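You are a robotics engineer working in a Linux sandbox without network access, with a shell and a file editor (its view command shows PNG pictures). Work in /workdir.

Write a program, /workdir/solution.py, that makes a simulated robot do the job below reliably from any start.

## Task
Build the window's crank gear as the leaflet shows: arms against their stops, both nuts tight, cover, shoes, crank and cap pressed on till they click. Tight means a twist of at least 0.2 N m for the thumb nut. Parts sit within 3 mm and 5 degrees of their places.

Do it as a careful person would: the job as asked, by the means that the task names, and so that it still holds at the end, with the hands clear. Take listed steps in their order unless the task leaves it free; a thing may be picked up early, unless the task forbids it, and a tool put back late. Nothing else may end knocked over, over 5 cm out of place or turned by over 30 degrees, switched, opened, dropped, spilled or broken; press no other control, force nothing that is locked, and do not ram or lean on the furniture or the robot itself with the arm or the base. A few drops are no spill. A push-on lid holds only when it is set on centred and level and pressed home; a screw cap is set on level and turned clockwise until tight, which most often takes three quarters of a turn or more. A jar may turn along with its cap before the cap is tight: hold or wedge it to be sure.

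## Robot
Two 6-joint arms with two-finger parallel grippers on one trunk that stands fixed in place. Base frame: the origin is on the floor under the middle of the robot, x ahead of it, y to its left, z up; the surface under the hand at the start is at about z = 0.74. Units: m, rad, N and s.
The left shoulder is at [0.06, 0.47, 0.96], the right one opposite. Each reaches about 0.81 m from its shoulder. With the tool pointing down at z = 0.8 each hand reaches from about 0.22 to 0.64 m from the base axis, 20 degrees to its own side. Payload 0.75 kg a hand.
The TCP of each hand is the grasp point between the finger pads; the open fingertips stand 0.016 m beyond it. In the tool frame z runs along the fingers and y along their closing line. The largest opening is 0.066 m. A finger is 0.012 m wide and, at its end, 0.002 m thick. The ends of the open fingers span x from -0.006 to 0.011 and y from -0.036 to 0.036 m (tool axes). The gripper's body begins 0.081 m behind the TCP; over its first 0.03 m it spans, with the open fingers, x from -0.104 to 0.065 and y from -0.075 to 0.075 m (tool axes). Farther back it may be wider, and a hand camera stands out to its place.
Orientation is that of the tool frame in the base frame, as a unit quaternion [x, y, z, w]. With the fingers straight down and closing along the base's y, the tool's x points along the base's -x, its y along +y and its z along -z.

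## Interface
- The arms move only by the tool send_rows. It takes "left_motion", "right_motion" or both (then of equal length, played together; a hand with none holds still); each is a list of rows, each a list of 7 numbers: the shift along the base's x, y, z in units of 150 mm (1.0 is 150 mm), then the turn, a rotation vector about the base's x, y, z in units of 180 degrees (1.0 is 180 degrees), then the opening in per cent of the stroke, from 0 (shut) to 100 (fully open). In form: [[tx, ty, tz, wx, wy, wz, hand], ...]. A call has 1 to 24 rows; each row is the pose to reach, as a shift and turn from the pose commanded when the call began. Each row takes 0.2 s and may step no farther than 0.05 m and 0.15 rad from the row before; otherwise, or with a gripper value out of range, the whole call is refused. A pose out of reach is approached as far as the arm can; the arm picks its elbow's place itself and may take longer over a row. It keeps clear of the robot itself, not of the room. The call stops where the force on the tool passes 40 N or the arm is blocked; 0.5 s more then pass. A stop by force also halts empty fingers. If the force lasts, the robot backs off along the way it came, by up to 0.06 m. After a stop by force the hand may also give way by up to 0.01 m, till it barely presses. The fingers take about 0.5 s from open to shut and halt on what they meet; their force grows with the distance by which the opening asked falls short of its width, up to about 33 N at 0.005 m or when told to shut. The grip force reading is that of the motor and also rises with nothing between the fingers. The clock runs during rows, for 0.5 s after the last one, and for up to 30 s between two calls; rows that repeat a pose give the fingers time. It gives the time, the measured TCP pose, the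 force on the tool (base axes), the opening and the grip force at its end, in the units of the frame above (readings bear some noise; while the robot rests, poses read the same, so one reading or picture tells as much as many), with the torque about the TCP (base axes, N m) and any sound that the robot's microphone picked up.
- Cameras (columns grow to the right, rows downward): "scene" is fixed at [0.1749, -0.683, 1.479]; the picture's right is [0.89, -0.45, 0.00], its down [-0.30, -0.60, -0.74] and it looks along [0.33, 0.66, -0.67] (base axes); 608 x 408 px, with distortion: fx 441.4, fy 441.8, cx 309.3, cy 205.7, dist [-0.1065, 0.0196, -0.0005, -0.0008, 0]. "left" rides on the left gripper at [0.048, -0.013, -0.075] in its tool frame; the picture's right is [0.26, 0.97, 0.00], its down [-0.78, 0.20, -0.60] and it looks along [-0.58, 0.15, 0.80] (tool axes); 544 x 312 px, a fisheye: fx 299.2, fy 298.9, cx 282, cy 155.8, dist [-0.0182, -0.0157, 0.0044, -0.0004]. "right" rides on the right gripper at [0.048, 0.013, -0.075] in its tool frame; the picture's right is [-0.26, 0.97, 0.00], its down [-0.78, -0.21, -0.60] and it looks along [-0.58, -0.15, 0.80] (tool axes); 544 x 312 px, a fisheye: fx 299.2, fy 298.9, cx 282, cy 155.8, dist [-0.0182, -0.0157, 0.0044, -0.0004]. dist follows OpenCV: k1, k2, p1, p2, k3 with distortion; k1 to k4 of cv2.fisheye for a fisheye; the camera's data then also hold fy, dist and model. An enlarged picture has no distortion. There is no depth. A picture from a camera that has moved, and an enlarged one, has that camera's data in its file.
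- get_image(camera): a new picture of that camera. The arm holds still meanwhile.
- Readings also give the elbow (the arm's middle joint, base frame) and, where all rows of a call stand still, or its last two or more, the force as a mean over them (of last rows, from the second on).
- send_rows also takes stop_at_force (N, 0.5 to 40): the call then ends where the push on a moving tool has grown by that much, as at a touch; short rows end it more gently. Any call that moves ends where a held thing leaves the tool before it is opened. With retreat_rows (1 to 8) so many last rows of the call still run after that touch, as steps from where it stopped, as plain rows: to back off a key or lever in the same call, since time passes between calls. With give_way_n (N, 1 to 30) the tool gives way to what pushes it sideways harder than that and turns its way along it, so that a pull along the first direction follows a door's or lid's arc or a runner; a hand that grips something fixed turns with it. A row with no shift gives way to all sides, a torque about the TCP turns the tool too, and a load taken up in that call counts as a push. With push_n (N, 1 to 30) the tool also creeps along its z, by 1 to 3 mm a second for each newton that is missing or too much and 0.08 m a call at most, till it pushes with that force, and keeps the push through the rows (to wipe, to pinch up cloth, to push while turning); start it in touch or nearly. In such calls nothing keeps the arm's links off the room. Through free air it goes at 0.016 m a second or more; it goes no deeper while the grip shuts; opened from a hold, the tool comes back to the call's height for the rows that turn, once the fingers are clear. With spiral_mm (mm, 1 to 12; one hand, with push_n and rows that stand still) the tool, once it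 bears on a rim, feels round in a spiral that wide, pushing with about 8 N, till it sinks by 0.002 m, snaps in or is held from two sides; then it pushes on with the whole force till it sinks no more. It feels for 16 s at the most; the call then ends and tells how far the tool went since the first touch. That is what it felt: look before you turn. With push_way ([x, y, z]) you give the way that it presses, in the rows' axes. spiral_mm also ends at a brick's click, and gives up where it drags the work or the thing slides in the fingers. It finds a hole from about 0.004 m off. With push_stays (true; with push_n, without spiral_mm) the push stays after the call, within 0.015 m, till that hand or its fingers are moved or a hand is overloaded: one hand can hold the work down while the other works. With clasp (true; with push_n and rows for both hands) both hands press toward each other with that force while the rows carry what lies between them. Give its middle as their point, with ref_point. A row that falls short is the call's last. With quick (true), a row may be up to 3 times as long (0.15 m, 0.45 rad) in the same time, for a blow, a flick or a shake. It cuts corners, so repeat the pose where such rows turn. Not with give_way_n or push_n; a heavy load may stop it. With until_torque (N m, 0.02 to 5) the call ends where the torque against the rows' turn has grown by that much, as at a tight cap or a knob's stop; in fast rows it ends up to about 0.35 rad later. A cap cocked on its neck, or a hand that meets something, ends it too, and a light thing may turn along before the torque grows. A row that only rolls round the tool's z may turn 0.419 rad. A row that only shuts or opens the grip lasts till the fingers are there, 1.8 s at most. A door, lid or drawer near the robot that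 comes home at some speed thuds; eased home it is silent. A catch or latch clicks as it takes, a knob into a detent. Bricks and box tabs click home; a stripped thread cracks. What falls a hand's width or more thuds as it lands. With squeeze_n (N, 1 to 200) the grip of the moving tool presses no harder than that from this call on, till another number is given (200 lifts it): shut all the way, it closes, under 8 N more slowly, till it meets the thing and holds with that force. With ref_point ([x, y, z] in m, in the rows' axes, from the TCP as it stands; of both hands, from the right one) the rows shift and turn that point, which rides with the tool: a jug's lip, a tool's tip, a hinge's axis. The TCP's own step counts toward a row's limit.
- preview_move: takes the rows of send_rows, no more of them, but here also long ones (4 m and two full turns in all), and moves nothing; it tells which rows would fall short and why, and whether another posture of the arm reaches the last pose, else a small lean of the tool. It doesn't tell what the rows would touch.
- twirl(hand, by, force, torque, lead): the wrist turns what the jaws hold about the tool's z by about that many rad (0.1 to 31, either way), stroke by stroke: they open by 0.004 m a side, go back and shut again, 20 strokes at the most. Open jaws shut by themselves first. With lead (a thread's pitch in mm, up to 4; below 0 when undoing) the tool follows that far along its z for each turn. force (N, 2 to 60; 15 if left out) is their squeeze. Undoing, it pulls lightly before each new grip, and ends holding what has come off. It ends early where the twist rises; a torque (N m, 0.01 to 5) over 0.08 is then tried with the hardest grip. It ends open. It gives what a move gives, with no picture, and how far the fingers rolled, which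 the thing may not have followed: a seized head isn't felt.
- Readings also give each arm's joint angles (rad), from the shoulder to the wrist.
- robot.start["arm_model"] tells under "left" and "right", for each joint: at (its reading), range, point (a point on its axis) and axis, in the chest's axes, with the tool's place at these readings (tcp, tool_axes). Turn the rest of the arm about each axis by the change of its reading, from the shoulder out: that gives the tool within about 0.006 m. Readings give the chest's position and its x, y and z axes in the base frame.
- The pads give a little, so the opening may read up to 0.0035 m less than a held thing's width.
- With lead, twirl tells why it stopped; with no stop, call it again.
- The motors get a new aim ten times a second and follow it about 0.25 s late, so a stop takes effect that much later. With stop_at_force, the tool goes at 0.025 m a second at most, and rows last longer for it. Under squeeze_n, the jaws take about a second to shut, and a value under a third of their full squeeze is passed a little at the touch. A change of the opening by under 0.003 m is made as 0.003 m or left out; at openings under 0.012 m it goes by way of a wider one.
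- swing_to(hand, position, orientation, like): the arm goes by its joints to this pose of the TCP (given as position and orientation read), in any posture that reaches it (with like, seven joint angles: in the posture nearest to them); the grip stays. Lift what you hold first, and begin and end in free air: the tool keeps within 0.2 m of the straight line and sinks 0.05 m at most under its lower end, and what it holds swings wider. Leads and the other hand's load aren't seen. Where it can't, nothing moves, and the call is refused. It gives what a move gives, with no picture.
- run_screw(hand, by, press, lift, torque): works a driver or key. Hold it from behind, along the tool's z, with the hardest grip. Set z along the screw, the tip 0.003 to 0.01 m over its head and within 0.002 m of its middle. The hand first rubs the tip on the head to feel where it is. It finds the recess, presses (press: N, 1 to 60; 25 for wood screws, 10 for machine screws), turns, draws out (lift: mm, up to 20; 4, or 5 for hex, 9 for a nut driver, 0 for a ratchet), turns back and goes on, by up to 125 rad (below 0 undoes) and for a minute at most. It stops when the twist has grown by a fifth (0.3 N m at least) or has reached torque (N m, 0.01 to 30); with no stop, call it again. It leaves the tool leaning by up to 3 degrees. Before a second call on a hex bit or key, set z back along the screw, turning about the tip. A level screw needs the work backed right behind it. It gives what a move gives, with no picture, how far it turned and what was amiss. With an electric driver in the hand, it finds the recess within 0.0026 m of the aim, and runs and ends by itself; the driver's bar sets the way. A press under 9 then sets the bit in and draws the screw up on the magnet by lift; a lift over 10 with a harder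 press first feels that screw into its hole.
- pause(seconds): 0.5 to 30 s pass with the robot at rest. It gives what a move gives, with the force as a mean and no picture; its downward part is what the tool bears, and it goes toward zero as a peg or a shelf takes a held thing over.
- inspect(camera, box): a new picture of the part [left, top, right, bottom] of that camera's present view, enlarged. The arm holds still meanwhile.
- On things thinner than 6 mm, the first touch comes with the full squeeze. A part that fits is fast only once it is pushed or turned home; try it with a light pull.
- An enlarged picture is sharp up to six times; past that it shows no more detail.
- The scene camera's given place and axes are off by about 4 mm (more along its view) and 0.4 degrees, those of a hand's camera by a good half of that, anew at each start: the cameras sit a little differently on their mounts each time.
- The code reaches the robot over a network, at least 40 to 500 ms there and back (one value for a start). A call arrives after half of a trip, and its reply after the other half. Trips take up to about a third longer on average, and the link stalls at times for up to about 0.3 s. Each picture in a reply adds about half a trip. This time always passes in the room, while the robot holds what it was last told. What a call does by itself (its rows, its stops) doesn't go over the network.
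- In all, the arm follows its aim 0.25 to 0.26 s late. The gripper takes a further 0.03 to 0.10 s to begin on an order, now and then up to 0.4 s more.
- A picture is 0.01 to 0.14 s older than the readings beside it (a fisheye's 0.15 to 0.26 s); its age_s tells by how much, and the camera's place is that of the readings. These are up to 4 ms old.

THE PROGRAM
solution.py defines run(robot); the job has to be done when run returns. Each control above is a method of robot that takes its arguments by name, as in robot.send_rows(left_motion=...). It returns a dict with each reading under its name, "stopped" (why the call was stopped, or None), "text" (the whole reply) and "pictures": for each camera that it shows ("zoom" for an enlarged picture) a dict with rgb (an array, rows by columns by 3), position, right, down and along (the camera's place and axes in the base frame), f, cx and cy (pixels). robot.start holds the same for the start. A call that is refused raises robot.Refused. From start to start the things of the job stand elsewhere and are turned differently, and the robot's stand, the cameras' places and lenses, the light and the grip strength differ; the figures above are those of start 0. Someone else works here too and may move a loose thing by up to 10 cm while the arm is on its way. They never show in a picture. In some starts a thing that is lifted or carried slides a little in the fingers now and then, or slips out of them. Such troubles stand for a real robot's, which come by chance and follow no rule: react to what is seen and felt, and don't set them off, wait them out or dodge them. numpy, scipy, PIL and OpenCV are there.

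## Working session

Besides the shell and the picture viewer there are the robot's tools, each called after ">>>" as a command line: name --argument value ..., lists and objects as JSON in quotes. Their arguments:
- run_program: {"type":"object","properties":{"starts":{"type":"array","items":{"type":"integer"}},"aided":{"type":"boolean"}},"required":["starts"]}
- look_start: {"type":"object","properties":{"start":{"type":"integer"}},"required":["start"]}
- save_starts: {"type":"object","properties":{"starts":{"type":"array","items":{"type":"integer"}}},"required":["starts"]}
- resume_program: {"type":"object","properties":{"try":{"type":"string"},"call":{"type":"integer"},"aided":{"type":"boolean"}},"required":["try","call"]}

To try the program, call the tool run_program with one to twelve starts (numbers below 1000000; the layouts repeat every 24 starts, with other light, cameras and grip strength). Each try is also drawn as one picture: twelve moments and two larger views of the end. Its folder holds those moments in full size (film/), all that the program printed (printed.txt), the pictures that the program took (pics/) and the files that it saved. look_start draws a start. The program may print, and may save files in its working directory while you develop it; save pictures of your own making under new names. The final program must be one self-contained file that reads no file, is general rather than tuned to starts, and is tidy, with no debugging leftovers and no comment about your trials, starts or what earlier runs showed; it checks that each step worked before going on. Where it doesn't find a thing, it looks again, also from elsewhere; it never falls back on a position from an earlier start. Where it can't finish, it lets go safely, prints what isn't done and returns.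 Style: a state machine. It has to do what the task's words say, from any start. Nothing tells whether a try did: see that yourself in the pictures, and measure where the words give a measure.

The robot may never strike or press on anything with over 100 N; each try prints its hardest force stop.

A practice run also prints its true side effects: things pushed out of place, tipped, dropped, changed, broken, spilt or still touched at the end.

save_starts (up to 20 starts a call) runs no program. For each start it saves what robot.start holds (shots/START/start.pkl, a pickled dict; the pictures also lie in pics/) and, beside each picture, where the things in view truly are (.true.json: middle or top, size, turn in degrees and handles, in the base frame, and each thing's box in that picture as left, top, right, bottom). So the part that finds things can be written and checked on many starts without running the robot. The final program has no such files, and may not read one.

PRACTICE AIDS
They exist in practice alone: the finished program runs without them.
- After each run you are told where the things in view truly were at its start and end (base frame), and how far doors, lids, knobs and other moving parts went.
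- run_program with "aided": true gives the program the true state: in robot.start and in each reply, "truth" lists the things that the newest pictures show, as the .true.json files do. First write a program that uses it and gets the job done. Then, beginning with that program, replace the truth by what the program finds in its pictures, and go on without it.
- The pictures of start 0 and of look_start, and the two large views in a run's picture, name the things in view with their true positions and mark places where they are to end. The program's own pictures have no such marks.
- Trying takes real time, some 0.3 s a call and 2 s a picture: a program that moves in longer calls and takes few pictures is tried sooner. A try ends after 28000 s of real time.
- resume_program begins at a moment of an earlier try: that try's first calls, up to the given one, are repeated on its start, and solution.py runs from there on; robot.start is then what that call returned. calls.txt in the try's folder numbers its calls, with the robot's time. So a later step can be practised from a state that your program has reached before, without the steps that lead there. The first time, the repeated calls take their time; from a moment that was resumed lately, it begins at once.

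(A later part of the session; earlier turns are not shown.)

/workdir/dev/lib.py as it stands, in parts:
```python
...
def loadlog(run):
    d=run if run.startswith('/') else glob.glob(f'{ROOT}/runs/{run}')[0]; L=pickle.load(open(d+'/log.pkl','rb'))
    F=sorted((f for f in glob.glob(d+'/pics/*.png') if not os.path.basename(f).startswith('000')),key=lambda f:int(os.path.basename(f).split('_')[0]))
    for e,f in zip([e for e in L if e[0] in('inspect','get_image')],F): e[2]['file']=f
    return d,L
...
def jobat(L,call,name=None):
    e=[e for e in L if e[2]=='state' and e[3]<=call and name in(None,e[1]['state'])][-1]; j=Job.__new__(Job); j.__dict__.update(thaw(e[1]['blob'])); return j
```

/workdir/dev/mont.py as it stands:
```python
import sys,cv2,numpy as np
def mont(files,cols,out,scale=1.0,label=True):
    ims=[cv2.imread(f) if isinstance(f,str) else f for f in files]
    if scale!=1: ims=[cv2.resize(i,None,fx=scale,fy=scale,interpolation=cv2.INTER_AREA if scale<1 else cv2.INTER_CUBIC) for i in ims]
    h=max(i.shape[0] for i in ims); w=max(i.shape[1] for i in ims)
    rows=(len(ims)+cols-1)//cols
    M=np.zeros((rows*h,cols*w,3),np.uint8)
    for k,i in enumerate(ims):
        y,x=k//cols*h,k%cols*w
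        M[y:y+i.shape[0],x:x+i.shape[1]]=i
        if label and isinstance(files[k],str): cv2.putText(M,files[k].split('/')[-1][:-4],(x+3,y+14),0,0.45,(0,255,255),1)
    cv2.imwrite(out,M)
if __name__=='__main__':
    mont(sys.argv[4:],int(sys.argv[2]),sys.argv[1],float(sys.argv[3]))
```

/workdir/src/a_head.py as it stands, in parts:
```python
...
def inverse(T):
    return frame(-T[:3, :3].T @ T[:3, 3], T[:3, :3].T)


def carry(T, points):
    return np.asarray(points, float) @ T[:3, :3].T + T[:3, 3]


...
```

>>> run_program --starts '[0,2,3,5,6,7,8,9,10,11,25,28]' --aided true

```text
start 0: the program ran to its end; ended at 1595 s after 694 calls; force stops 0; side effects: none; picture: runs/022_start0/film.png
truly, at the start (base frame, m): pivot bushing middle [0.626, 0.18, 0.749], turned 168.0 degrees; toothed window arm middle [0.328, -0.254, 0.746], turned -95.0 degrees; spacer ring middle [0.632, -0.302, 0.744], turned -59.0 degrees; pivot bushing middle [0.451, -0.109, 0.749], turned 104.0 degrees; toothed window arm middle [0.455, -0.262, 0.746], turned -77.0 degrees; spacer ring middle [0.406, -0.116, 0.744], turned -100.0 degrees; bronze foot bearing middle [0.423, 0.126, 0.746], turned 40.0 degrees; pinion spindle middle [0.632, 0.024, 0.776], turned -155.0 degrees; gear top plate middle [0.316, 0.164, 0.748], turned -114.0 degrees; spindle collar middle [0.417, 0.205, 0.747], turned -23.0 degrees; track shoe middle [0.644, -0.164, 0.746], turned -63.0 degrees; thumb nut middle [0.434, 0.022, 0.747], turned 13.0 degrees; track shoe middle [0.704, -0.32, 0.746], turned 6.0 degrees; thumb nut middle [0.475, -0.021, 0.747], turned 173.0 degrees; gear cover middle [0.323, -0.061, 0.752], turned -86.0 degrees; spare window crank middle [0.471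, 0.209, 0.755], turned -103.0 degrees
truly, at the end (base frame, m): toothed window arm middle [0.553, 0.033, 0.77], turned 90.0 degrees; toothed window arm middle [0.553, -0.11, 0.77], turned -91.0 degrees; pinion spindle middle [0.516, -0.017, 0.79], turned 167.0 degrees; gear top plate middle [0.53, -0.038, 0.789], turned -90.0 degrees; spindle collar middle [0.417, 0.205, 0.747], turned -23.0 degrees; track shoe middle [0.644, -0.164, 0.746], turned -63.0 degrees; thumb nut middle [0.515, 0.027, 0.793], turned -23.0 degrees; track shoe middle [0.704, -0.32, 0.746], turned 6.0 degrees; thumb nut middle [0.48, -0.112, 0.752], turned -150.0 degrees; gear cover middle [0.323, -0.061, 0.752], turned -86.0 degrees; spare window crank middle [0.471, 0.209, 0.755], turned -103.0 degrees; crank cap middle [0.475, 0.125, 0.746], turned 170.0 degrees; slotted basket lid middle [0.355, -0.679, 0.751], turned -88.0 degrees; blue bottle collar middle [0.34, 0.544, 0.75], turned -90.0 degrees; slotted basket lid middle [0.361, -0.552, 0.751], turned -93.0 degrees
what the right hand held has slipped out
the toothed arm is not where it was
what the right hand held has slipped out
the toothed arm is not where it was
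the toothed arm is not where it was
what the right hand held has slipped out
there is no way to take the thumb nut to its place
what the right hand held has slipped out
there is no way to take the thumb nut to its place
there is no way to take the thumb nut to its place
the thumb nut is not where it was
there is no way to take the thumb nut to its place
the thumb nut is not where it was
Not done: thumb nut, collar, cover, shoe, shoe, crank, cap

start 2: the program ran to its end; ended at 2196 s after 1058 calls; force stops 0; side effects: none; picture: runs/022_start2/film.png
truly, at the start (base frame, m): pivot bushing middle [0.516, 0.252, 0.749], turned -15.0 degrees; toothed window arm middle [0.324, -0.281, 0.746], turned -93.0 degrees; spacer ring middle [0.699, -0.353, 0.744], turned -105.0 degrees; pivot bushing middle [0.418, -0.046, 0.749], turned 79.0 degrees; toothed window arm middle [0.414, -0.211, 0.746], turned -81.0 degrees; spacer ring middle [0.55, -0.291, 0.744], turned -8.0 degrees; bronze foot bearing middle [0.27, -0.07, 0.746], turned 52.0 degrees; pinion spindle middle [0.57, 0.15, 0.776], turned 177.0 degrees; gear top plate middle [0.321, 0.179, 0.748], turned -96.0 degrees; spindle collar middle [0.488, 0.164, 0.747], turned 6.0 degrees; track shoe middle [0.606, -0.207, 0.746], turned 58.0 degrees; thumb nut middle [0.423, 0.002, 0.747], turned -122.0 degrees; track shoe middle [0.702, -0.274, 0.746], turned 49.0 degrees; thumb nut middle [0.428, -0.093, 0.747], turned -40.0 degrees; gear cover middle [0.328, -0.049, 0.752], turned -90.0 degrees; spare window crank middle [0.431, 0.232, 0.75], turned -89.0 degrees
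truly, at the end (base frame, m): toothed window arm middle [0.553, 0.032, 0.77], turned 91.0 degrees; toothed window arm middle [0.553, -0.11, 0.77], turned -91.0 degrees; gear top plate middle [0.529, -0.038, 0.789], turned -90.0 degrees; track shoe middle [0.552, -0.174, 0.774], turned 118.0 degrees; track shoe middle [0.552, 0.096, 0.774], turned 43.0 degrees; gear cover middle [0.528, -0.039, 0.798], turned -89.0 degrees; spare window crank middle [0.532, -0.044, 0.83], turned -59.0 degrees; crank cap middle [0.518, -0.02, 0.836], turned -91.0 degrees; slotted basket lid middle [0.355, -0.679, 0.751], turned -88.0 degrees; blue bottle collar middle [0.34, 0.544, 0.75], turned -90.0 degrees; slotted basket lid middle [0.361, -0.552, 0.751], turned -93.0 degrees
The crank gear is built.

start 3: the program ran to its end; ended at 2632 s after 1140 calls; force stops 0; side effects: none; picture: runs/022_start3/film.png
truly, at the start (base frame, m): pivot bushing middle [0.617, 0.155, 0.749], turned 74.0 degrees; toothed window arm middle [0.305, -0.221, 0.746], turned -89.0 degrees; spacer ring middle [0.608, -0.215, 0.744], turned 150.0 degrees; pivot bushing middle [0.439, -0.047, 0.749], turned 120.0 degrees; toothed window arm middle [0.441, -0.217, 0.746], turned -63.0 degrees; spacer ring middle [0.602, -0.337, 0.744], turned -22.0 degrees; bronze foot bearing middle [0.459, -0.106, 0.746], turned 157.0 degrees; pinion spindle middle [0.642, 0.105, 0.776], turned 120.0 degrees; gear top plate middle [0.367, 0.111, 0.748], turned 1.0 degrees; spindle collar middle [0.477, 0.178, 0.747], turned 60.0 degrees; track shoe middle [0.565, -0.29, 0.746], turned 121.0 degrees; thumb nut middle [0.408, 0.011, 0.747], turned -24.0 degrees; track shoe middle [0.649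, -0.337, 0.746], turned 80.0 degrees; thumb nut middle [0.403, -0.108, 0.747], turned -79.0 degrees; gear cover middle [0.326, -0.032, 0.752], turned -89.0 degrees; spare window crank middle [0.432, 0.239, 0.75], turned 19.0 degrees
truly, at the end (base frame, m): toothed window arm middle [0.553, -0.11, 0.77], turned -91.0 degrees; gear top plate middle [0.53, -0.039, 0.789], turned -90.0 degrees; track shoe middle [0.552, -0.174, 0.774], turned 95.0 degrees; track shoe middle [0.552, 0.097, 0.774], turned 148.0 degrees; gear cover middle [0.528, -0.039, 0.798], turned -89.0 degrees; spare window crank middle [0.532, -0.044, 0.83], turned -59.0 degrees; crank cap middle [0.497, 0.122, 0.746], turned 31.0 degrees; slotted basket lid middle [0.355, -0.679, 0.751], turned -88.0 degrees; blue bottle collar middle [0.34, 0.544, 0.75], turned -90.0 degrees; slotted basket lid middle [0.361, -0.552, 0.751], turned -93.0 degrees
the bearing is not under the hand
the cap is not where it was
the cap is not where it was
the cap is not where it was
the cap is not under the hand
the cap is not where it was
the cap is not under the hand
the cap is not under the hand
the cap is not where it was
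Not done: cap

start 5: the program ran to its end; ended at 2095 s after 1100 calls; force stops 2, the hardest at 45 N; side effects: none; picture: runs/022_start5/film.png
truly, at the start (base frame, m): pivot bushing middle [0.493, 0.277, 0.749], turned -70.0 degrees; toothed window arm middle [0.364, -0.164, 0.746], turned -78.0 degrees; spacer ring middle [0.465, -0.054, 0.744], turned 41.0 degrees; pivot bushing middle [0.63, 0.254, 0.749], turned 17.0 degrees; toothed window arm middle [0.455, -0.168, 0.746], turned -95.0 degrees; spacer ring middle [0.649, -0.192, 0.744], turned -177.0 degrees; bronze foot bearing middle [0.501, 0.127, 0.746], turned 169.0 degrees; pinion spindle middle [0.662, 0.041, 0.776], turned -174.0 degrees; gear top plate middle [0.378, 0.251, 0.748], turned -92.0 degrees; spindle collar middle [0.458, 0.079, 0.747], turned 130.0 degrees; track shoe middle [0.668, -0.109, 0.746], turned 91.0 degrees; thumb nut middle [0.499, 0.172, 0.747], turned -26.0 degrees; track shoe middle [0.585, -0.189, 0.746], turned 170.0 degrees; thumb nut middle [0.508, 0.006, 0.747], turned 2.0 degrees; gear cover middle [0.378, 0.039, 0.752], turned -88.0 degrees; spare window crank middle [0.421, 0.398, 0.75], turned 3.0 degrees
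truly, at the end (base frame, m): toothed window arm middle [0.603, -0.009, 0.77], turned -91.0 degrees; toothed window arm middle [0.604, 0.132, 0.77], turned 90.0 degrees; pinion spindle middle [0.564, 0.084, 0.791], turned -152.0 degrees; gear top plate middle [0.58, 0.062, 0.789], turned -91.0 degrees; track shoe middle [0.668, -0.109, 0.746], turned 91.0 degrees; track shoe middle [0.585, -0.189, 0.746], turned 170.0 degrees; gear cover middle [0.57, 0.063, 0.798], turned -96.0 degrees; spare window crank middle [0.421, 0.398, 0.75], turned 3.0 degrees; crank cap middle [0.548, 0.248, 0.746], turned 34.0 degrees; blue bottle collar middle [0.39, 0.644, 0.75], turned -90.0 degrees; yellow bottle hood middle [0.39, 0.549, 0.764], turned -90.0 degrees
the fingers do not get to the top plate
the cover does not click
the cover does not click
the cover does not click
the cover does not click
the cover does not click
the cover does not click
the cover does not click
the cover does not click
Not done: cover, shoe, shoe, crank, cap

start 6: the program ran to its end; ended at 2081 s after 1093 calls; force stops 0; side effects: none; picture: runs/022_start6/film.png
truly, at the start (base frame, m): pivot bushing middle [0.395, 0.131, 0.749], turned 63.0 degrees; toothed window arm middle [0.267, -0.185, 0.746], turned -79.0 degrees; spacer ring middle [0.696, -0.248, 0.744], turned 13.0 degrees; pivot bushing middle [0.334, 0.185, 0.749], turned -96.0 degrees; toothed window arm middle [0.391, -0.138, 0.746], turned -79.0 degrees; spacer ring middle [0.513, -0.19, 0.744], turned -112.0 degrees; bronze foot bearing middle [0.582, -0.093, 0.746], turned 70.0 degrees; pinion spindle middle [0.453, 0.295, 0.776], turned 58.0 degrees; gear top plate middle [0.264, 0.193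, 0.748], turned -93.0 degrees; spindle collar middle [0.434, 0.217, 0.747], turned 150.0 degrees; track shoe middle [0.587, -0.171, 0.746], turned 14.0 degrees; thumb nut middle [0.365, 0.046, 0.747], turned -103.0 degrees; track shoe middle [0.412, -0.273, 0.746], turned 149.0 degrees; thumb nut middle [0.414, -0.009, 0.747], turned -48.0 degrees; gear cover middle [0.296, 0.0, 0.752], turned -89.0 degrees; spare window crank middle [0.367, 0.265, 0.75], turned -56.0 degrees
truly, at the end (base frame, m): toothed window arm middle [0.503, 0.082, 0.77], turned 91.0 degrees; toothed window arm middle [0.504, -0.06, 0.77], turned -90.0 degrees; gear top plate middle [0.48, 0.011, 0.789], turned -90.0 degrees; track shoe middle [0.502, 0.146, 0.774], turned 98.0 degrees; track shoe middle [0.503, -0.124, 0.774], turned -84.0 degrees; gear cover middle [0.478, 0.011, 0.798], turned -91.0 degrees; spare window crank middle [0.483, 0.005, 0.829], turned -60.0 degrees; crank cap middle [0.469, 0.029, 0.836], turned -73.0 degrees; slotted basket lid middle [0.305, -0.629, 0.751], turned -88.0 degrees; blue bottle collar middle [0.29, 0.594, 0.75], turned -90.0 degrees; yellow bottle hood middle [0.29, 0.499, 0.764], turned -90.0 degrees; basket handle middle [0.47, -0.76, 0.813], turned 0.0 degrees; bottle nipple middle [0.385, 0.599, 0.758], turned -90.0 degrees
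the bearing does not go in
The crank gear is built.

start 7: the program ran to its end; ended at 753 s after 314 calls; force stops 0; side effects: none; picture: runs/022_start7/film.png
truly, at the start (base frame, m): pivot bushing middle [0.389, 0.245, 0.749], turned -11.0 degrees; toothed window arm middle [0.313, -0.169, 0.746], turned -77.0 degrees; spacer ring middle [0.632, 0.033, 0.744], turned -107.0 degrees; pivot bushing middle [0.626, 0.12, 0.749], turned 52.0 degrees; toothed window arm middle [0.466, -0.142, 0.746], turned -51.0 degrees; spacer ring middle [0.637, -0.082, 0.744], turned -9.0 degrees; bronze foot bearing middle [0.36, 0.113, 0.746], turned 23.0 degrees; pinion spindle middle [0.634, 0.355, 0.776], turned 72.0 degrees; gear top plate middle [0.321, 0.264, 0.748], turned -87.0 degrees; spindle collar middle [0.441, 0.12, 0.747], turned 74.0 degrees; track shoe middle [0.577, -0.124, 0.746], turned 131.0 degrees; thumb nut middle [0.43, 0.066, 0.747], turned -87.0 degrees; track shoe middle [0.691, -0.208, 0.746], turned -49.0 degrees; thumb nut middle [0.419, 0.0, 0.747], turned 64.0 degrees; gear cover middle [0.301, 0.058, 0.752], turned -87.0 degrees; spare window crank middle [0.53, 0.247, 0.75], turned 2.0 degrees
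truly, at the end (base frame, m): pivot bushing middle [0.554, 0.085, 0.771], turned 37.0 degrees; toothed window arm middle [0.553, 0.132, 0.77], turned 91.0 degrees; spacer ring middle [0.632, 0.033, 0.744], turned -107.0 degrees; pivot bushing middle [0.553, 0.037, 0.771], turned 37.0 degrees; toothed window arm middle [0.553, -0.009, 0.77], turned -91.0 degrees; spacer ring middle [0.554, 0.037, 0.776], turned -9.0 degrees; bronze foot bearing middle [0.517, 0.081, 0.758], turned 50.0 degrees; pinion spindle middle [0.634, 0.355, 0.776], turned 72.0 degrees; gear top plate middle [0.321, 0.264, 0.748], turned -87.0 degrees; spindle collar middle [0.441, 0.12, 0.747], turned 74.0 degrees; track shoe middle [0.577, -0.124, 0.746], turned 131.0 degrees; thumb nut middle [0.43, 0.066, 0.747], turned -87.0 degrees; track shoe middle [0.691, -0.208, 0.746], turned -49.0 degrees; thumb nut middle [0.419, 0.0, 0.747], turned 64.0 degrees; gear cover middle [0.301, 0.058, 0.752], turned -87.0 degrees; spare window crank middle [0.53, 0.247, 0.75], turned 2.0 degrees
there is no way to take the spacer ring to its place
there is no way to take the spacer ring to its place
there is no way to take the spacer ring to its place
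there is no way to take the spacer ring to its place
there is no way to take the spacer ring to its place
there is no way to take the spacer ring to its place
there is no way to take the spacer ring to its place
there is no way to take the spacer ring to its place
Not done: spacer ring, spindle, top plate, thumb nut, thumb nut, collar, cover, shoe, shoe, crank, cap

start 8: the program ran to its end; ended at 2134 s after 1133 calls; force stops 0; side effects: none; picture: runs/022_start8/film.png
truly, at the start (base frame, m): pivot bushing middle [0.402, 0.17, 0.749], turned -51.0 degrees; toothed window arm middle [0.308, -0.14, 0.746], turned -95.0 degrees; spacer ring middle [0.604, -0.132, 0.744], turned -104.0 degrees; pivot bushing middle [0.614, 0.131, 0.749], turned -130.0 degrees; toothed window arm middle [0.408, -0.12, 0.746], turned -93.0 degrees; spacer ring middle [0.476, -0.129, 0.744], turned -36.0 degrees; bronze foot bearing middle [0.535, -0.141, 0.746], turned 79.0 degrees; pinion spindle middle [0.511, 0.292, 0.776], turned -69.0 degrees; gear top plate middle [0.312, 0.279, 0.748], turned -95.0 degrees; spindle collar middle [0.403, 0.043, 0.747], turned 64.0 degrees; track shoe middle [0.656, -0.234, 0.746], turned -22.0 degrees; thumb nut middle [0.464, 0.068, 0.747], turned -168.0 degrees; track shoe middle [0.504, -0.2, 0.746], turned -138.0 degrees; thumb nut middle [0.425, -0.013, 0.747], turned 13.0 degrees; gear cover middle [0.305, 0.054, 0.752], turned -95.0 degrees; spare window crank middle [0.426, 0.261, 0.75], turned 79.0 degrees
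truly, at the end (base frame, m): toothed window arm middle [0.553, 0.133, 0.77], turned 91.0 degrees; toothed window arm middle [0.553, -0.011, 0.77], turned -90.0 degrees; pinion spindle middle [0.518, 0.081, 0.79], turned -108.0 degrees; gear top plate middle [0.53, 0.061, 0.789], turned -90.0 degrees; track shoe middle [0.552, 0.197, 0.774], turned 108.0 degrees; track shoe middle [0.552, -0.074, 0.774], turned -69.0 degrees; gear cover middle [0.528, 0.061, 0.798], turned -91.0 degrees; spare window crank middle [0.533, 0.055, 0.83], turned -60.0 degrees; crank cap middle [0.518, 0.079, 0.836], turned -151.0 degrees; blue bottle collar middle [0.34, 0.644, 0.75], turned -90.0 degrees; yellow bottle hood middle [0.34, 0.549, 0.764], turned -90.0 degrees; slotted basket lid middle [0.355, -0.579, 0.751], turned -88.0 degrees
The crank gear is built.

start 9: the program ran to its end; ended at 2068 s after 1147 calls; force stops 0; side effects: none; picture: runs/022_start9/film.png
truly, at the start (base frame, m): pivot bushing middle [0.651, 0.098, 0.749], turned 5.0 degrees; toothed window arm middle [0.328, -0.171, 0.746], turned -91.0 degrees; spacer ring middle [0.423, -0.171, 0.744], turned -63.0 degrees; pivot bushing middle [0.422, 0.216, 0.749], turned 61.0 degrees; toothed window arm middle [0.417, -0.054, 0.746], turned -91.0 degrees; spacer ring middle [0.27, 0.005, 0.744], turned 89.0 degrees; bronze foot bearing middle [0.265, -0.213, 0.746], turned -160.0 degrees; pinion spindle middle [0.622, 0.209, 0.776], turned 83.0 degrees; gear top plate middle [0.328, 0.265, 0.748], turned -104.0 degrees; spindle collar middle [0.522, 0.351, 0.747], turned 179.0 degrees; track shoe middle [0.639, -0.08, 0.746], turned -42.0 degrees; thumb nut middle [0.386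, 0.132, 0.747], turned 83.0 degrees; track shoe middle [0.588, -0.17, 0.746], turned 171.0 degrees; thumb nut middle [0.433, 0.133, 0.747], turned -80.0 degrees; gear cover middle [0.328, 0.051, 0.752], turned -90.0 degrees; spare window crank middle [0.461, 0.276, 0.75], turned -153.0 degrees
truly, at the end (base frame, m): toothed window arm middle [0.553, 0.132, 0.77], turned 90.0 degrees; gear top plate middle [0.531, 0.062, 0.789], turned -90.0 degrees; track shoe middle [0.552, 0.196, 0.774], turned -9.0 degrees; track shoe middle [0.552, -0.074, 0.774], turned -153.0 degrees; gear cover middle [0.528, 0.061, 0.798], turned -91.0 degrees; spare window crank middle [0.531, 0.056, 0.83], turned -61.0 degrees; crank cap middle [0.518, 0.08, 0.836], turned -81.0 degrees; yellow bottle hood middle [0.34, 0.549, 0.764], turned -90.0 degrees; slotted basket lid middle [0.355, -0.579, 0.751], turned -88.0 degrees
The crank gear is built.

start 10: the program ran to its end; ended at 2095 s after 1140 calls; force stops 0; side effects: none; picture: runs/022_start10/film.png
truly, at the start (base frame, m): pivot bushing middle [0.628, -0.14, 0.749], turned 133.0 degrees; toothed window arm middle [0.301, -0.233, 0.746], turned -91.0 degrees; spacer ring middle [0.596, -0.231, 0.744], turned 145.0 degrees; pivot bushing middle [0.271, 0.0, 0.749], turned 97.0 degrees; toothed window arm middle [0.408, -0.22, 0.746], turned -93.0 degrees; spacer ring middle [0.435, -0.337, 0.744], turned -95.0 degrees; bronze foot bearing middle [0.524, -0.273, 0.746], turned 80.0 degrees; pinion spindle middle [0.402, 0.031, 0.776], turned -138.0 degrees; gear top plate middle [0.331, 0.153, 0.748], turned -90.0 degrees; spindle collar middle [0.561, 0.152, 0.747], turned 115.0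 degrees; track shoe middle [0.529, -0.231, 0.746], turned -13.0 degrees; thumb nut middle [0.453, 0.026, 0.747], turned -13.0 degrees; track shoe middle [0.671, -0.281, 0.746], turned -35.0 degrees; thumb nut middle [0.455, -0.075, 0.747], turned 174.0 degrees; gear cover middle [0.328, -0.049, 0.752], turned -90.0 degrees; spare window crank middle [0.465, 0.188, 0.755], turned -74.0 degrees
truly, at the end (base frame, m): toothed window arm middle [0.553, -0.109, 0.77], turned -91.0 degrees; gear top plate middle [0.53, -0.039, 0.789], turned -90.0 degrees; track shoe middle [0.552, -0.173, 0.774], turned -44.0 degrees; track shoe middle [0.552, 0.096, 0.774], turned 70.0 degrees; gear cover middle [0.528, -0.039, 0.798], turned -90.0 degrees; spare window crank middle [0.534, -0.044, 0.829], turned -57.0 degrees; crank cap middle [0.518, -0.021, 0.836], turned 29.0 degrees; slotted basket lid middle [0.355, -0.679, 0.751], turned -88.0 degrees; blue bottle collar middle [0.34, 0.544, 0.75], turned -90.0 degrees
the cap is not under the hand
the cap is not under the hand
there is no way to take the cap to its place
The crank gear is built.

start 11: the program ran to its end; ended at 2696 s after 1239 calls; force stops 0; side effects: none; picture: runs/022_start11/film.png
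truly, at the start (base frame, m): pivot bushing middle [0.64, 0.141, 0.749], turned -109.0 degrees; toothed window arm middle [0.311, -0.137, 0.746], turned -76.0 degrees; spacer ring middle [0.587, -0.13, 0.744], turned -86.0 degrees; pivot bushing middle [0.702, 0.341, 0.749], turned -127.0 degrees; toothed window arm middle [0.404, -0.146, 0.746], turned -92.0 degrees; spacer ring middle [0.634, -0.088, 0.744], turned -171.0 degrees; bronze foot bearing middle [0.5, -0.182, 0.746], turned 40.0 degrees; pinion spindle middle [0.595, 0.244, 0.776], turned 64.0 degrees; gear top plate middle [0.339, 0.305, 0.748], turned 104.0 degrees; spindle collar middle [0.626, 0.062, 0.747], turned -135.0 degrees; track shoe middle [0.516, -0.13, 0.746], turned -83.0 degrees; thumb nut middle [0.434, 0.159, 0.747], turned -161.0 degrees; track shoe middle [0.438, -0.248, 0.746], turned 89.0 degrees; thumb nut middle [0.419, 0.007, 0.747], turned -33.0 degrees; gear cover middle [0.322, 0.048, 0.752], turned -91.0 degrees; spare window crank middle [0.457, 0.315, 0.75], turned 88.0 degrees
truly, at the end (base frame, m): toothed window arm middle [0.553, -0.01, 0.77], turned -91.0 degrees; toothed window arm middle [0.553, 0.132, 0.77], turned 91.0 degrees; gear top plate middle [0.531, 0.062, 0.789], turned -90.0 degrees; track shoe middle [0.552, -0.073, 0.774], turned -39.0 degrees; track shoe middle [0.552, 0.196, 0.774], turned 129.0 degrees; gear cover middle [0.528, 0.061, 0.798], turned -90.0 degrees; spare window crank middle [0.532, 0.056, 0.83], turned -59.0 degrees; crank cap middle [0.518, 0.079, 0.836], turned 81.0 degrees; blue bottle collar middle [0.34, 0.644, 0.75], turned -90.0 degrees; yellow bottle hood middle [0.34, 0.549, 0.764], turned -90.0 degrees; slotted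 basket lid middle [0.355, -0.579, 0.751], turned -88.0 degrees
the bearing does not go in
The crank gear is built.

start 25: the program ran to its end; ended at 1968 s after 1043 calls; force stops 0; side effects: none; picture: runs/022_start25/film.png
truly, at the start (base frame, m): pivot bushing middle [0.477, 0.291, 0.749], turned 118.0 degrees; toothed window arm middle [0.316, -0.133, 0.746], turned 91.0 degrees; spacer ring middle [0.493, -0.176, 0.744], turned 129.0 degrees; pivot bushing middle [0.404, 0.203, 0.749], turned -125.0 degrees; toothed window arm middle [0.406, -0.133, 0.746], turned -95.0 degrees; spacer ring middle [0.362, -0.244, 0.744], turned -10.0 degrees; bronze foot bearing middle [0.268, 0.089, 0.746], turned -43.0 degrees; pinion spindle middle [0.632, 0.358, 0.776], turned -4.0 degrees; gear top plate middle [0.313, 0.272, 0.748], turned -85.0 degrees; spindle collar middle [0.628, 0.076, 0.747], turned 141.0 degrees; track shoe middle [0.468, -0.124, 0.746], turned 8.0 degrees; thumb nut middle [0.424, 0.063, 0.747], turned 138.0 degrees; track shoe middle [0.614, -0.21, 0.746], turned -53.0 degrees; thumb nut middle [0.454, 0.129, 0.747], turned 3.0 degrees; gear cover middle [0.357, 0.045, 0.752], turned -89.0 degrees; spare window crank middle [0.402, 0.325, 0.75], turned -104.0 degrees
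truly, at the end (base frame, m): toothed window arm middle [0.553, 0.132, 0.77], turned 91.0 degrees; toothed window arm middle [0.553, -0.009, 0.77], turned -90.0 degrees; pinion spindle middle [0.515, 0.083, 0.79], turned -14.0 degrees; gear top plate middle [0.53, 0.062, 0.789], turned -90.0 degrees; track shoe middle [0.468, -0.124, 0.746], turned 8.0 degrees; track shoe middle [0.614, -0.21, 0.746], turned -53.0 degrees; gear cover middle [0.522, 0.063, 0.798], turned -93.0 degrees; spare window crank middle [0.402, 0.325, 0.75], turned -104.0 degrees; crank cap middle [0.464, 0.212, 0.746], turned -45.0 degrees; blue bottle collar middle [0.34, 0.644, 0.75], turned -90.0 degrees; yellow bottle hood middle [0.34, 0.549, 0.764], turned -90.0 degrees; slotted basket lid middle [0.355, -0.579, 0.751], turned -88.0 degrees; bottle nipple middle [0.435, 0.649, 0.758], turned -90.0 degrees
the cover does not click
the cover does not click
the cover does not click
the cover does not click
the cover does not click
the cover does not click
the cover does not click
the cover does not click
Not done: cover, shoe, shoe, crank, cap

start 28: the program ran to its end; ended at 1919 s after 1069 calls; force stops 0; side effects: none; picture: runs/022_start28/film.png
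truly, at the start (base frame, m): pivot bushing middle [0.388, -0.007, 0.749], turned -136.0 degrees; toothed window arm middle [0.323, -0.287, 0.746], turned -86.0 degrees; spacer ring middle [0.678, -0.279, 0.744], turned 118.0 degrees; pivot bushing middle [0.433, 0.002, 0.749], turned 16.0 degrees; toothed window arm middle [0.436, -0.286, 0.746], turned -93.0 degrees; spacer ring middle [0.266, -0.114, 0.744], turned -93.0 degrees; bronze foot bearing middle [0.394, -0.137, 0.746], turned 120.0 degrees; pinion spindle middle [0.458, 0.195, 0.776], turned 43.0 degrees; gear top plate middle [0.36, 0.177, 0.748], turned -90.0 degrees; spindle collar middle [0.436, -0.134, 0.747], turned -57.0 degrees; track shoe middle [0.564, -0.278, 0.746], turned -117.0 degrees; thumb nut middle [0.421, -0.069, 0.747], turned 4.0 degrees; track shoe middle [0.686, -0.35, 0.746], turned -63.0 degrees; thumb nut middle [0.478, -0.081, 0.747], turned -46.0 degrees; gear cover middle [0.328, -0.099, 0.752], turned -90.0 degrees; spare window crank middle [0.422, 0.118, 0.755], turned -86.0 degrees
truly, at the end (base frame, m): toothed window arm middle [0.553, -0.017, 0.77], turned 91.0 degrees; toothed window arm middle [0.553, -0.16, 0.77], turned -91.0 degrees; gear top plate middle [0.53, -0.089, 0.789], turned -91.0 degrees; track shoe middle [0.552, -0.224, 0.774], turned -146.0 degrees; track shoe middle [0.552, 0.047, 0.774], turned -15.0 degrees; gear cover middle [0.528, -0.089, 0.798], turned -89.0 degrees; spare window crank middle [0.532, -0.095, 0.83], turned -59.0 degrees; crank cap middle [0.517, -0.071, 0.836], turned -148.0 degrees; slotted basket lid middle [0.355, -0.729, 0.751], turned -88.0 degrees; slotted basket lid middle [0.361, -0.602, 0.751], turned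 -93.0 degrees
what the right hand held has slipped out
the shoe is not under the hand
The crank gear is built.
```

```bash
cd /workdir && df -h . | tail -1
python dev/brief.py 022_start0 022_start3 022_start5 022_start25 022_start7 | grep -E '##|<|cover|!' | cut -c1-260
```

```text
/dev/vda        252G  3.5G   78G   5% /
## 022_start0
 <19 survey n=17>
213 450s hed arm r1.8 L24 . <227 event ['stopped in row 7 (right hand): the held thi> <228 SETBACK what the right hand held has slipped out> <235 SETBACK the toothed arm is not where it was>
241 508s hed arm r3.5 L25 . <255 event ['stopped in row 4 (right hand): the held thi> <256 SETBACK what the right hand held has slipped out> chk0.69[0.3 -2.5 3.3 -2.7] <265 SETBACK the toothed arm is not where it was> <271 SETBACK the toothed arm is not where 
616 1301s umb nut r1.2 L24 . <630 event ['stopped in row 5 (right hand): the held thi> <631 SETBACK what the right hand held has slipped out> <636 SETBACK there is no way to take the thumb nut to its >
642 1367s umb nut r5.9 L36 . <656 event ['stopped in row 2 (right hand): the held thi> <657 SETBACK what the right hand held has slipped out> <662 SETBACK there is no way to take the thumb nut to its > <670 SETBACK there is no way to take the thumb nut to its 
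## 022_start3
 <18 survey n=15>
32 123s bearing r0.5 L24  <42 SETBACK the bearing is not under the hand>
812 1838s cover r2.2 L24 .pv1.2  <842 event ['heard: snap']> chk0.84[0.7 2.0 -0.7 13.6]
881 1980s shoe l0.8 L24 .pv2.1  <909 event ['heard: snap']> chk0.69[-0.8 -5.1 1.3 -0.0]
919 2056s shoe r0.5 L9. ..pv-1.4  <954 event ['heard: snap']> chk0.69[1.2 -7.2 8.2 0.0]
1016 2279s crank l2.0 L30 .pv2.7  chk0.57[3.7 24.9 10.4 22.3]. <1064 event ['heard: snap']> chk0.58[1.5 8.1 9.6 9.5] chk0.53[1.7 15.9 4.8 -6.6] chk0.69[-0.3 -2.3 -4.8 2.8] chk0.71[-0.2 -6.3 -6.4 -3.6] <1078 SETBACK the cap is not where it was> <1084 SETBACK th
1098 2475s cap r11.0 L-4  <1101 SETBACK the cap is not under the hand> <1111 SETBACK the cap is not where it was>
1117 2541s cap r12.2 L-4  <1120 SETBACK the cap is not under the hand>
1125 2564s cap r4.0m0 L-1  <1127 SETBACK the cap is not under the hand> <1137 SETBACK the cap is not where it was>
## 022_start5
 <14 survey n=17>
397 724s p plate l8.2 L34 ... <421 event ['stopped in row 5 (left hand): the force on >.. <428 SETBACK the fingers do not get to the top plate>
858 1679s cover l5.1 L34 .pv1.0  chk0.90[-1.5 -3.0 -23.5 -20.6]. <914 SETBACK the cover does not click> chk0.90[0.8 4.2 21.6 -0.1]... <947 SETBACK the cover does not click> chk0.82[0.2 -0.9 2.9 -16.1].. <975 SETBACK the cover does not click> chk0.90[0.4 2.1 -0
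## 022_start25
 <19 survey n=17>
828 1607s cover l1.2 L24 .pv12.4  chk0.70[2.3 36.1 -0.8 -31.1]. <878 SETBACK the cover does not click> chk0.82[-3.2 -37.6 1.9 7.8]. <901 SETBACK the cover does not click> chk0.85[-0.7 5.7 7.0 -4.3]. <924 SETBACK the cover does not click> chk0.86[1.8 -1.6 -6.0 
## 022_start7
 <17 survey n=17>
247 559s er ring r4.9 L40 ..pv-0.1  chk0.73[0.6 3.8 3.2 0.0] <281 SETBACK there is no way to take the spacer ring to it> <286 SETBACK there is no way to take the spacer ring to it> <290 SETBACK there is no way to take the spacer ring to it> <294 SETBACK there 
```

```bash
cd /workdir && cat > dev/tr.py <<'EOF'
"""tr.py RUN FROM TO NAME.. : true poses (jig frame, mm) whenever they change"""
from lib import *
d,L=loadlog(sys.argv[1]); a,b=int(sys.argv[2]),int(sys.argv[3]); last={}
J=jobat(L,10**6).jig.pose
T0=[t for t in L[0][2]['truth'] if 'jig' in t['name'] or 'gear base' in t['name']] if isinstance(L[0][2].get('truth'),list) else []
for e in L:
    if e[0]!='note' and e[2].get('truth') and e[3]<=b:
        tt=e[2]['truth']; tt=tt['things'] if isinstance(tt,dict) else tt
        for t in tt:
            if any(n in t['name'] for n in sys.argv[4:]):
                p=carry(inverse(J),t['centre'])*1e3; key=t['name']; v=np.r_[p,t.get('turn',t.get('yaw_deg',0)),t.get('tilt_deg',t.get('tilt',0)) or 0]
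                if not any(np.abs(v-w).max()<0.6 for w in last.setdefault(key,[])):
                    last[key]=last[key][-1:]+[v]
                    if e[3]>=a: print(e[3],key[-8:],v.round(1))
EOF
cd dev; python - <<'EOF'
from lib import *
d,L=loadlog('022_start25'); t=L[0][2]['truth']; print(type(t), str(t)[:420])
EOF
cd ..; awk '$1>=840 && $1<=862' runs/022_start25/notes.txt | grep -v '@' | cut -c1-160; echo; awk '$1>=872 && $1<=893' runs/022_start5/notes.txt | grep -v '@' | cut -c1-160
```

```text
<class 'list'> [{'name': 'pivot bushing', 'centre': [0.477, 0.291, 0.749], 'size': [0.02, 0.02, 0.018], 'yaw': 118.0, 'tilt': 0, 'foot_top_z': [0.74, 0.757]}, {'name': 'toothed window arm', 'centre': [0.316, -0.133, 0.746], 'size': [0.146, 0.053, 0.013], 'yaw': 91.0, 'tilt': 0, 'foot_top_z': [0.74, 0.753]}, {'name': 'spacer ring', 'centre': [0.493, -0.176, 0.744], 'size': [0.025, 0.025, 0.008], 'yaw': 129.0, 'tilt': 0, 'foot_top_z'
841 1626s study score=0.91 twist=[-0.2 0.4 -0.3 -4.8 -2.4 -1.5] lscore=0.90 width=[58.3]
843 1629s sight 
843 1629s study score=0.77 twist=[-0.2 0.3 -0.4 -4.7 -4.1 -1.6] lscore=0.77 width=[58.3]
845 1632s sight 
845 1632s study score=0.81 twist=[-0.2 0.3 -0.3 -4.8 -1.5 -1.8] lscore=0.81 width=[58.3]
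845 1632s guide score=0 twist=[0.0 0.0 0.0 0.0 0.0 0.0] count=0 aside=[0.0 0.0 72.0]
850 1641s peck spot=[0.0 0.0] was=[-1.0 0.2 0.8] now=[0.7 -0.4 -1.5] force=[-2.4 2.8 1.6]
851 1642s peck spot=[0.0 0.0] was=[0.7 -0.4 -1.5] now=[1.9 1.2 -2.6] force=[-10.6 9.1 -0.1]
851 1642s down planned=13.5m off=[1.9 1.2 15.4 -4.5 -1.1 -1.3] force=[-10.6 9.1 -0.1]
852 1644s down planned=10.0m off=[1.8 1.5 12.8 -6.2 -3.7 3.9] force=[-3.4 2.9 3.0]
853 1646s down planned=6.5m off=[1.9 1.7 12.4 -10.6 -1.9 4.3] force=[-2.8 3.1 5.1]
854 1648s press want=8 off=[-5.0 3.3 -12.8 38.9 -6.7 -19.1] force=[-6.0 2.8 3.6] clicks=0
858 1653s sight score=0.65 twist=[-0.1 0.1 -0.1 0.6 -1.1 0.1] count=200
858 1653s check score=0.70 twist=[-2.1 0.2 2.3 36.1 -0.8 -31.1] misfit=0.34
861 1658s take score=0.87 twist=[-1.2 0.4 -2.8 -35.3 4.3 12.1] swell=-0.2m

873 1702s sight 
873 1702s study score=0.85 twist=[0.1 -0.6 0.3 -3.0 -4.4 -9.3] lscore=0.86 width=[58.6]
875 1704s sight 
875 1704s study score=0.86 twist=[0.1 -0.9 0.4 -2.3 -7.8 -9.9] lscore=0.86 width=[58.6]
875 1704s guide score=0 twist=[0.0 0.0 0.0 0.0 0.0 0.0] count=0 aside=[0.0 0.0 72.0]
880 1712s peck spot=[0.0 0.0] was=[-1.3 -2.3 -0.1] now=[0.4 -1.1 -1.8] force=[-3.1 2.1 1.8]
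881 1714s peck spot=[0.0 0.0] was=[0.4 -1.1 -1.8] now=[1.3 0.6 -3.0] force=[-4.7 3.2 0.4]
881 1714s down planned=13.5m off=[1.3 0.6 15.0 -6.2 -5.1 0.9] force=[-4.7 3.2 0.4]
882 1716s down planned=10.0m off=[0.4 -1.7 8.9 -2.3 4.0 1.5] force=[-7.0 3.2 0.3]
883 1717s down planned=6.5m off=[0.0 -2.1 4.5 0.2 5.7 -1.5] force=[-1.8 0.7 0.8]
884 1718s down planned=3.0m off=[0.3 -2.0 2.8 -0.6 3.5 -3.0] force=[-3.2 3.1 2.3]
885 1720s down planned=-0.5m off=[0.7 -1.8 0.9 -1.8 2.2 -3.7] force=[-3.4 1.5 2.4]
886 1721s down planned=-4.0m off=[1.6 -0.9 1.0 -6.8 -0.9 -1.7] force=[-8.8 4.0 5.2]
887 1724s press want=8 off=[-1.5 2.2 -1.6 40.0 -22.7 -17.6] force=[-0.8 -0.5 11.4] clicks=0
888 1726s press want=11 off=[-1.8 2.4 -1.5 52.7 -29.5 -20.9] force=[-5.9 0.8 15.6] clicks=0
889 1728s press want=14 off=[-1.8 2.6 -2.0 72.8 -35.9 -30.1] force=[-8.2 2.1 20.7] clicks=0
890 1730s press want=16 off=[-1.6 2.9 -2.8 88.1 -45.9 -34.7] force=[1.2 -2.7 24.1] clicks=0
```

```bash
cd /workdir/dev && python tr.py 022_start25 780 905 cover spindle collar; echo; python tr.py 022_start5 800 950 cover spindle collar; grep -m2 -E '^(89[0-9]|90[0-9]) .* check' ../runs/022_start5/notes.txt | cut -c1-100; python see.py 022_start25 845:study 858:check s=1.15 w=0 c=2; cp /tmp/m.png /tmp/m1.png; python see.py 022_start5 875:study 894:check s=1.15 w=0 c=2; python -c "
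import cv2,numpy as np; cv2.imwrite('/tmp/m.png',np.vstack([cv2.imread('/tmp/m1.png'),cv2.imread('/tmp/m.png')]))"
```

```text
788 e collar [-20.7  91.9   7.    0.    0. ]
789 e collar [-20.7  90.9  23.    0.    1. ]
791 e collar [-27.4 -20.1 116.    0.    0. ]
792 e collar [-27.4 -21.1 116.    0.    0. ]
793 e collar [-25.4 -20.1 105.    0.    1. ]
795 e collar [-23.4 -21.1 106.    0.    1. ]
796 e collar [-26.4 -20.1  97.    0.    1. ]
797 e collar [-26.4 -20.1  96.    0.    1. ]
798 e collar [-26.4 -21.1  93.    0.    1. ]
799  spindle [-28.4 -20.1  50.    0.    1. ]
799 e collar [-27.4 -20.1  91.    0.    1. ]
800 e collar [-27.4 -19.1  88.    0.    1. ]
801  spindle [-27.4 -19.1  50.    0.    3. ]
801 e collar [-26.4 -17.1  86.    0.    1. ]
802  spindle [-28.4 -19.1  50.    0.    2. ]
802 e collar [-28.4 -18.1  81.    0.    1. ]
803  spindle [-28.4 -20.1  50.    0.    1. ]
803 e collar [-28.4 -19.1  76.    0.    1. ]
804  spindle [-28.4 -19.1  50.    0.    1. ]
804 e collar [-28.4 -19.1  73.    0.    1. ]
805 e collar [-28.4 -19.1  69.    0.    1. ]
806  spindle [-27.4 -19.1  50.    0.    2. ]
806 e collar [-27.4 -18.1  68.    0.    1. ]
807 e collar [-27.4 -19.1  63.    0.    1. ]
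809  spindle [-25.4 -19.1  50.    0.    3. ]
809 e collar [-24.4 -19.1  65.    0.    1. ]
810  spindle [-26.4 -19.1  50.    0.    1. ]
810 e collar [-25.4 -19.1  58.    0.    2. ]
811 e collar [-26.4 -19.1  55.    0.    2. ]
812  spindle [-26.4 -19.1  50.    0.    0. ]
812 e collar [-26.4 -19.1  54.    0.    2. ]
813  spindle [-25.4 -18.1  50.    0.    3. ]
813 e collar [-25.4 -18.1  53.    0.    2. ]
814  spindle [-25.4 -17.1  50.    0.    3. ]
814 e collar [-25.4 -17.1  53.    0.    2. ]
816  spindle [-25.4 -19.1  50.    0.    1. ]
816 e collar [-25.4 -18.1  65.    0.    1. ]
817  spindle [-26.4 -19.1  50.    0.    0. ]
817 e collar [-26.4 -19.1  58.    0.    1. ]
818 e collar [-26.4 -19.1  56.    0.    1. ]
819  spindle [-26.4 -19.1  50.    0.    1. ]
819 e collar [-26.4 -20.1  54.    0.    1. ]
820  spindle [-28.4 -19.1  50.    0.    1. ]
820 e collar [-28.4 -19.1  48.    0.    1. ]
821  spindle [-27.4 -19.1  50.    0.    0. ]
821 e collar [-27.4 -19.1  48.    0.    1. ]
822  spindle [-27.4 -19.1  50.    0.    1. ]
822 e collar [-27.4 -18.1  48.    0.    1. ]
824 e collar [-27.4 -19.1  48.    0.    0. ]
840 ar cover [   8.1 -180.    31.     0.     0. ]
842 ar cover [-10.4  -9.   97.    0.    1. ]
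843 ar cover [-10.4  -9.   96.    0.    1. ]
844 ar cover [-9.4 -6.  89.   0.   0. ]
846 ar cover [-7.4 -8.  89.   0.   1. ]
847 ar cover [ -8.4 -10.   78.    0.    1. ]
848 ar cover [-8.4 -9.  78.   0.   0. ]
849 ar cover [-7.4 -8.  77.   0.   0. ]
850 ar cover [-6.4 -9.  75.   0.   0. ]
851 ar cover [-5.4 -7.  74.   0.   0. ]
852 ar cover [-4.4 -7.  72.   0.   0. ]
853 ar cover [-4.4 -7.  71.   0.   1. ]
854  spindle [-27.4 -21.1  50.    0.    3. ]
854 e collar [-27.4 -20.1  49.    0.    3. ]
854 ar cover [ -8.4 -12.   59.    0.    0. ]
855 e collar [-27.4 -20.1  49.    0.    4. ]
855 ar cover [ -8.4 -12.   58.    0.    0. ]
857  spindle [-27.4 -20.1  50.    0.    3. ]
869  spindle [-27.4 -20.1  50.    0.    2. ]
869 e collar [-27.4 -20.1  48.    0.    2. ]
869 ar cover [ -7.4 -11.   58.    0.    0. ]
870  spindle [-27.4 -21.1  50.    0.    3. ]
870 e collar [-27.4 -20.1  49.    0.    3. ]
871  spindle [-27.4 -21.1  50.    0.    4. ]
871 e collar [-27.4 -20.1  49.    0.    4. ]
872 e collar [-28.4 -20.1  49.    0.    4. ]
873 e collar [-27.4 -20.1  49.    0.    5. ]
873 ar cover [ -8.4 -13.   58.    0.    0. ]
874  spindle [-27.4 -21.1  51.    0.    5. ]
878 e collar [-27.4 -20.1  49.    0.    4. ]
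878 ar cover [ -8.4 -12.   58.    0.    0. ]
892  spindle [-27.4 -21.1  50.    0.    3. ]
892 e collar [-27.4 -20.1  49.    0.    3. ]
893  spindle [-27.4 -21.1  50.    0.    4. ]
895  spindle [-27.4 -21.1  51.    0.    4. ]
895 e collar [-27.4 -20.1  49.    0.    5. ]
896  spindle [-27.4 -21.1  51.    0.    5. ]
897 e collar [-27.4 -21.1  49.    0.    6. ]
898  spindle [-27.4 -22.1  51.    0.    5. ]
899  spindle [-27.4 -22.1  51.    0.    6. ]
899 ar cover [ -8.4 -14.   58.    0.    0. ]
900  spindle [-27.4 -21.1  50.    0.    4. ]
900 e collar [-27.4 -20.1  49.    0.    4. ]
901 ar cover [ -8.4 -13.   58.    0.    0. ]

825 e collar [  -8.  -128.4    7.     0.     0. ]
826 e collar [ -10.  -129.4   25.     0.     1. ]
828 e collar [-10.7 -23.4 119.    0.    1. ]
830 e collar [ -9.7 -22.4 108.    0.    1. ]
832 e collar [ -8.7 -22.4 106.    0.    1. ]
833 e collar [ -8.7 -21.4 101.    0.    1. ]
834 e collar [ -9.7 -21.4  93.    0.    1. ]
835 e collar [ -8.7 -19.4  93.    0.    1. ]
836 e collar [ -8.7 -18.4  91.    0.    1. ]
837 e collar [ -7.7 -18.4  87.    0.    1. ]
838 e collar [ -8.7 -19.4  85.    0.    1. ]
839  spindle [ -9.7 -20.4  50.    0.    1. ]
839 e collar [ -9.7 -20.4  80.    0.    1. ]
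840  spindle [ -8.7 -19.4  50.    0.    1. ]
840 e collar [ -9.7 -20.4  77.    0.    1. ]
841 e collar [ -9.7 -20.4  74.    0.    1. ]
842  spindle [ -8.7 -19.4  50.    0.    0. ]
842 e collar [ -9.7 -19.4  70.    0.    1. ]
843 e collar [ -9.7 -19.4  67.    0.    1. ]
844  spindle [-10.7 -18.4  50.    0.    3. ]
844 e collar [-10.7 -18.4  65.    0.    1. ]
846 e collar [ -8.7 -19.4  65.    0.    2. ]
847 e collar [ -8.7 -19.4  61.    0.    1. ]
848  spindle [ -9.7 -20.4  50.    0.    1. ]
848 e collar [-10.7 -20.4  55.    0.    1. ]
849  spindle [ -9.7 -20.4  50.    0.    2. ]
849 e collar [-10.7 -20.4  53.    0.    1. ]
850  spindle [ -9.7 -19.4  50.    0.    1. ]
850 e collar [-10.7 -20.4  49.    0.    1. ]
851  spindle [ -9.7 -19.4  50.    0.    0. ]
851 e collar [ -9.7 -19.4  48.    0.    1. ]
854 e collar [ -9.7 -19.4  48.    0.    0. ]
869 ar cover [  33.8 -206.5   12.     0.     0. ]
870 ar cover [  33.8 -206.5   33.     0.     0. ]
872 ar cover [  7.3 -12.5 100.    0.    1. ]
874 ar cover [ 8.3 -8.5 89.   0.   1. ]
876 ar cover [ 10.3 -10.5  91.    0.    1. ]
877 ar cover [ 10.3 -11.5  81.    0.    0. ]
878 ar cover [  9.3 -12.5  76.    0.    1. ]
879 ar cover [ 10.3 -11.5  76.    0.    1. ]
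880  spindle [ -9.7 -20.4  50.    0.    1. ]
880 ar cover [ 11.3 -10.5  75.    0.    0. ]
881 e collar [ -9.7 -20.4  48.    0.    0. ]
881 ar cover [12.3 -8.5 73.   0.   0. ]
882 ar cover [ 11.3 -10.5  67.    0.    0. ]
883  spindle [ -9.7 -20.4  50.    0.    2. ]
883 e collar [ -9.7 -20.4  48.    0.    1. ]
883 ar cover [ 11.3 -11.5  63.    0.    0. ]
884 ar cover [ 11.3 -11.5  61.    0.    0. ]
885 ar cover [ 11.3 -10.5  59.    0.    0. ]
886 ar cover [ 12.3 -10.5  60.    0.    0. ]
887  spindle [ -9.7 -21.4  50.    0.    2. ]
887 e collar [ -9.7 -20.4  48.    0.    2. ]
887 ar cover [ 10.3 -11.5  58.    0.    1. ]
888  spindle [ -9.7 -21.4  50.    0.    3. ]
888 e collar [ -9.7 -20.4  49.    0.    3. ]
888 ar cover [ 10.3 -12.5  59.    0.    2. ]
889  spindle [-10.7 -21.4  50.    0.    3. ]
889 ar cover [  9.3 -12.5  59.    0.    1. ]
890 e collar [-10.7 -20.4  49.    0.    3. ]
890 ar cover [  9.3 -12.5  58.    0.    1. ]
891  spindle [-10.7 -21.4  50.    0.    4. ]
891 e collar [-10.7 -20.4  49.    0.    4. ]
893 ar cover [  8.3 -12.5  58.    0.    0. ]
906 ar cover [  8.3 -13.5  58.    0.    0. ]
907  spindle [-10.7 -21.4  50.    0.    5. ]
907 e collar [-10.7 -20.4  49.    0.    5. ]
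908  spindle [-10.7 -21.4  51.    0.    5. ]
908 e collar [-10.7 -21.4  49.    0.    5. ]
909  spindle [-10.7 -22.4  51.    0.    5. ]
909 e collar [-10.7 -21.4  49.    0.    6. ]
910  spindle [-10.7 -22.4  51.    0.    6. ]
910 ar cover [  8.3 -14.5  58.    0.    0. ]
911 e collar [-10.7 -21.4  49.    0.    7. ]
912  spindle [-10.7 -22.4  51.    0.    7. ]
912 e collar [-10.7 -21.4  49.    0.    8. ]
913 e collar [-10.7 -21.4  49.    0.    6. ]
914  spindle [-10.7 -22.4  51.    0.    5. ]
914 e collar [-10.7 -21.4  49.    0.    5. ]
938  spindle [-10.7 -22.4  50.    0.    5. ]
939  spindle [-10.7 -22.4  51.    0.    6. ]
940 e collar [-10.7 -21.4  49.    0.    7. ]
941  spindle [-10.7 -22.4  51.    0.    7. ]
942 ar cover [  8.3 -15.5  58.    0.    0. ]
943 e collar [-10.7 -21.4  49.    0.    8. ]
944  spindle [-10.7 -23.4  51.    0.    7. ]
944 e collar [-10.7 -21.4  50.    0.    8. ]
945  spindle [-10.7 -23.4  51.    0.    8. ]
945 e collar [-10.7 -22.4  50.    0.    8. ]
946  spindle [-10.7 -22.4  51.    0.    6. ]
946 e collar [-10.7 -21.4  50.    0.    7. ]
947  spindle [-10.7 -22.4  51.    0.    5. ]
947 e collar [-10.7 -21.4  49.    0.    5. ]
947 ar cover [  9.3 -14.5  58.    0.    0. ]
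894 1735s check score=0.90 twist=[-3.5 0.7 -1.5 -3.0 -23.5 -20.6] misfit=64.8m
```

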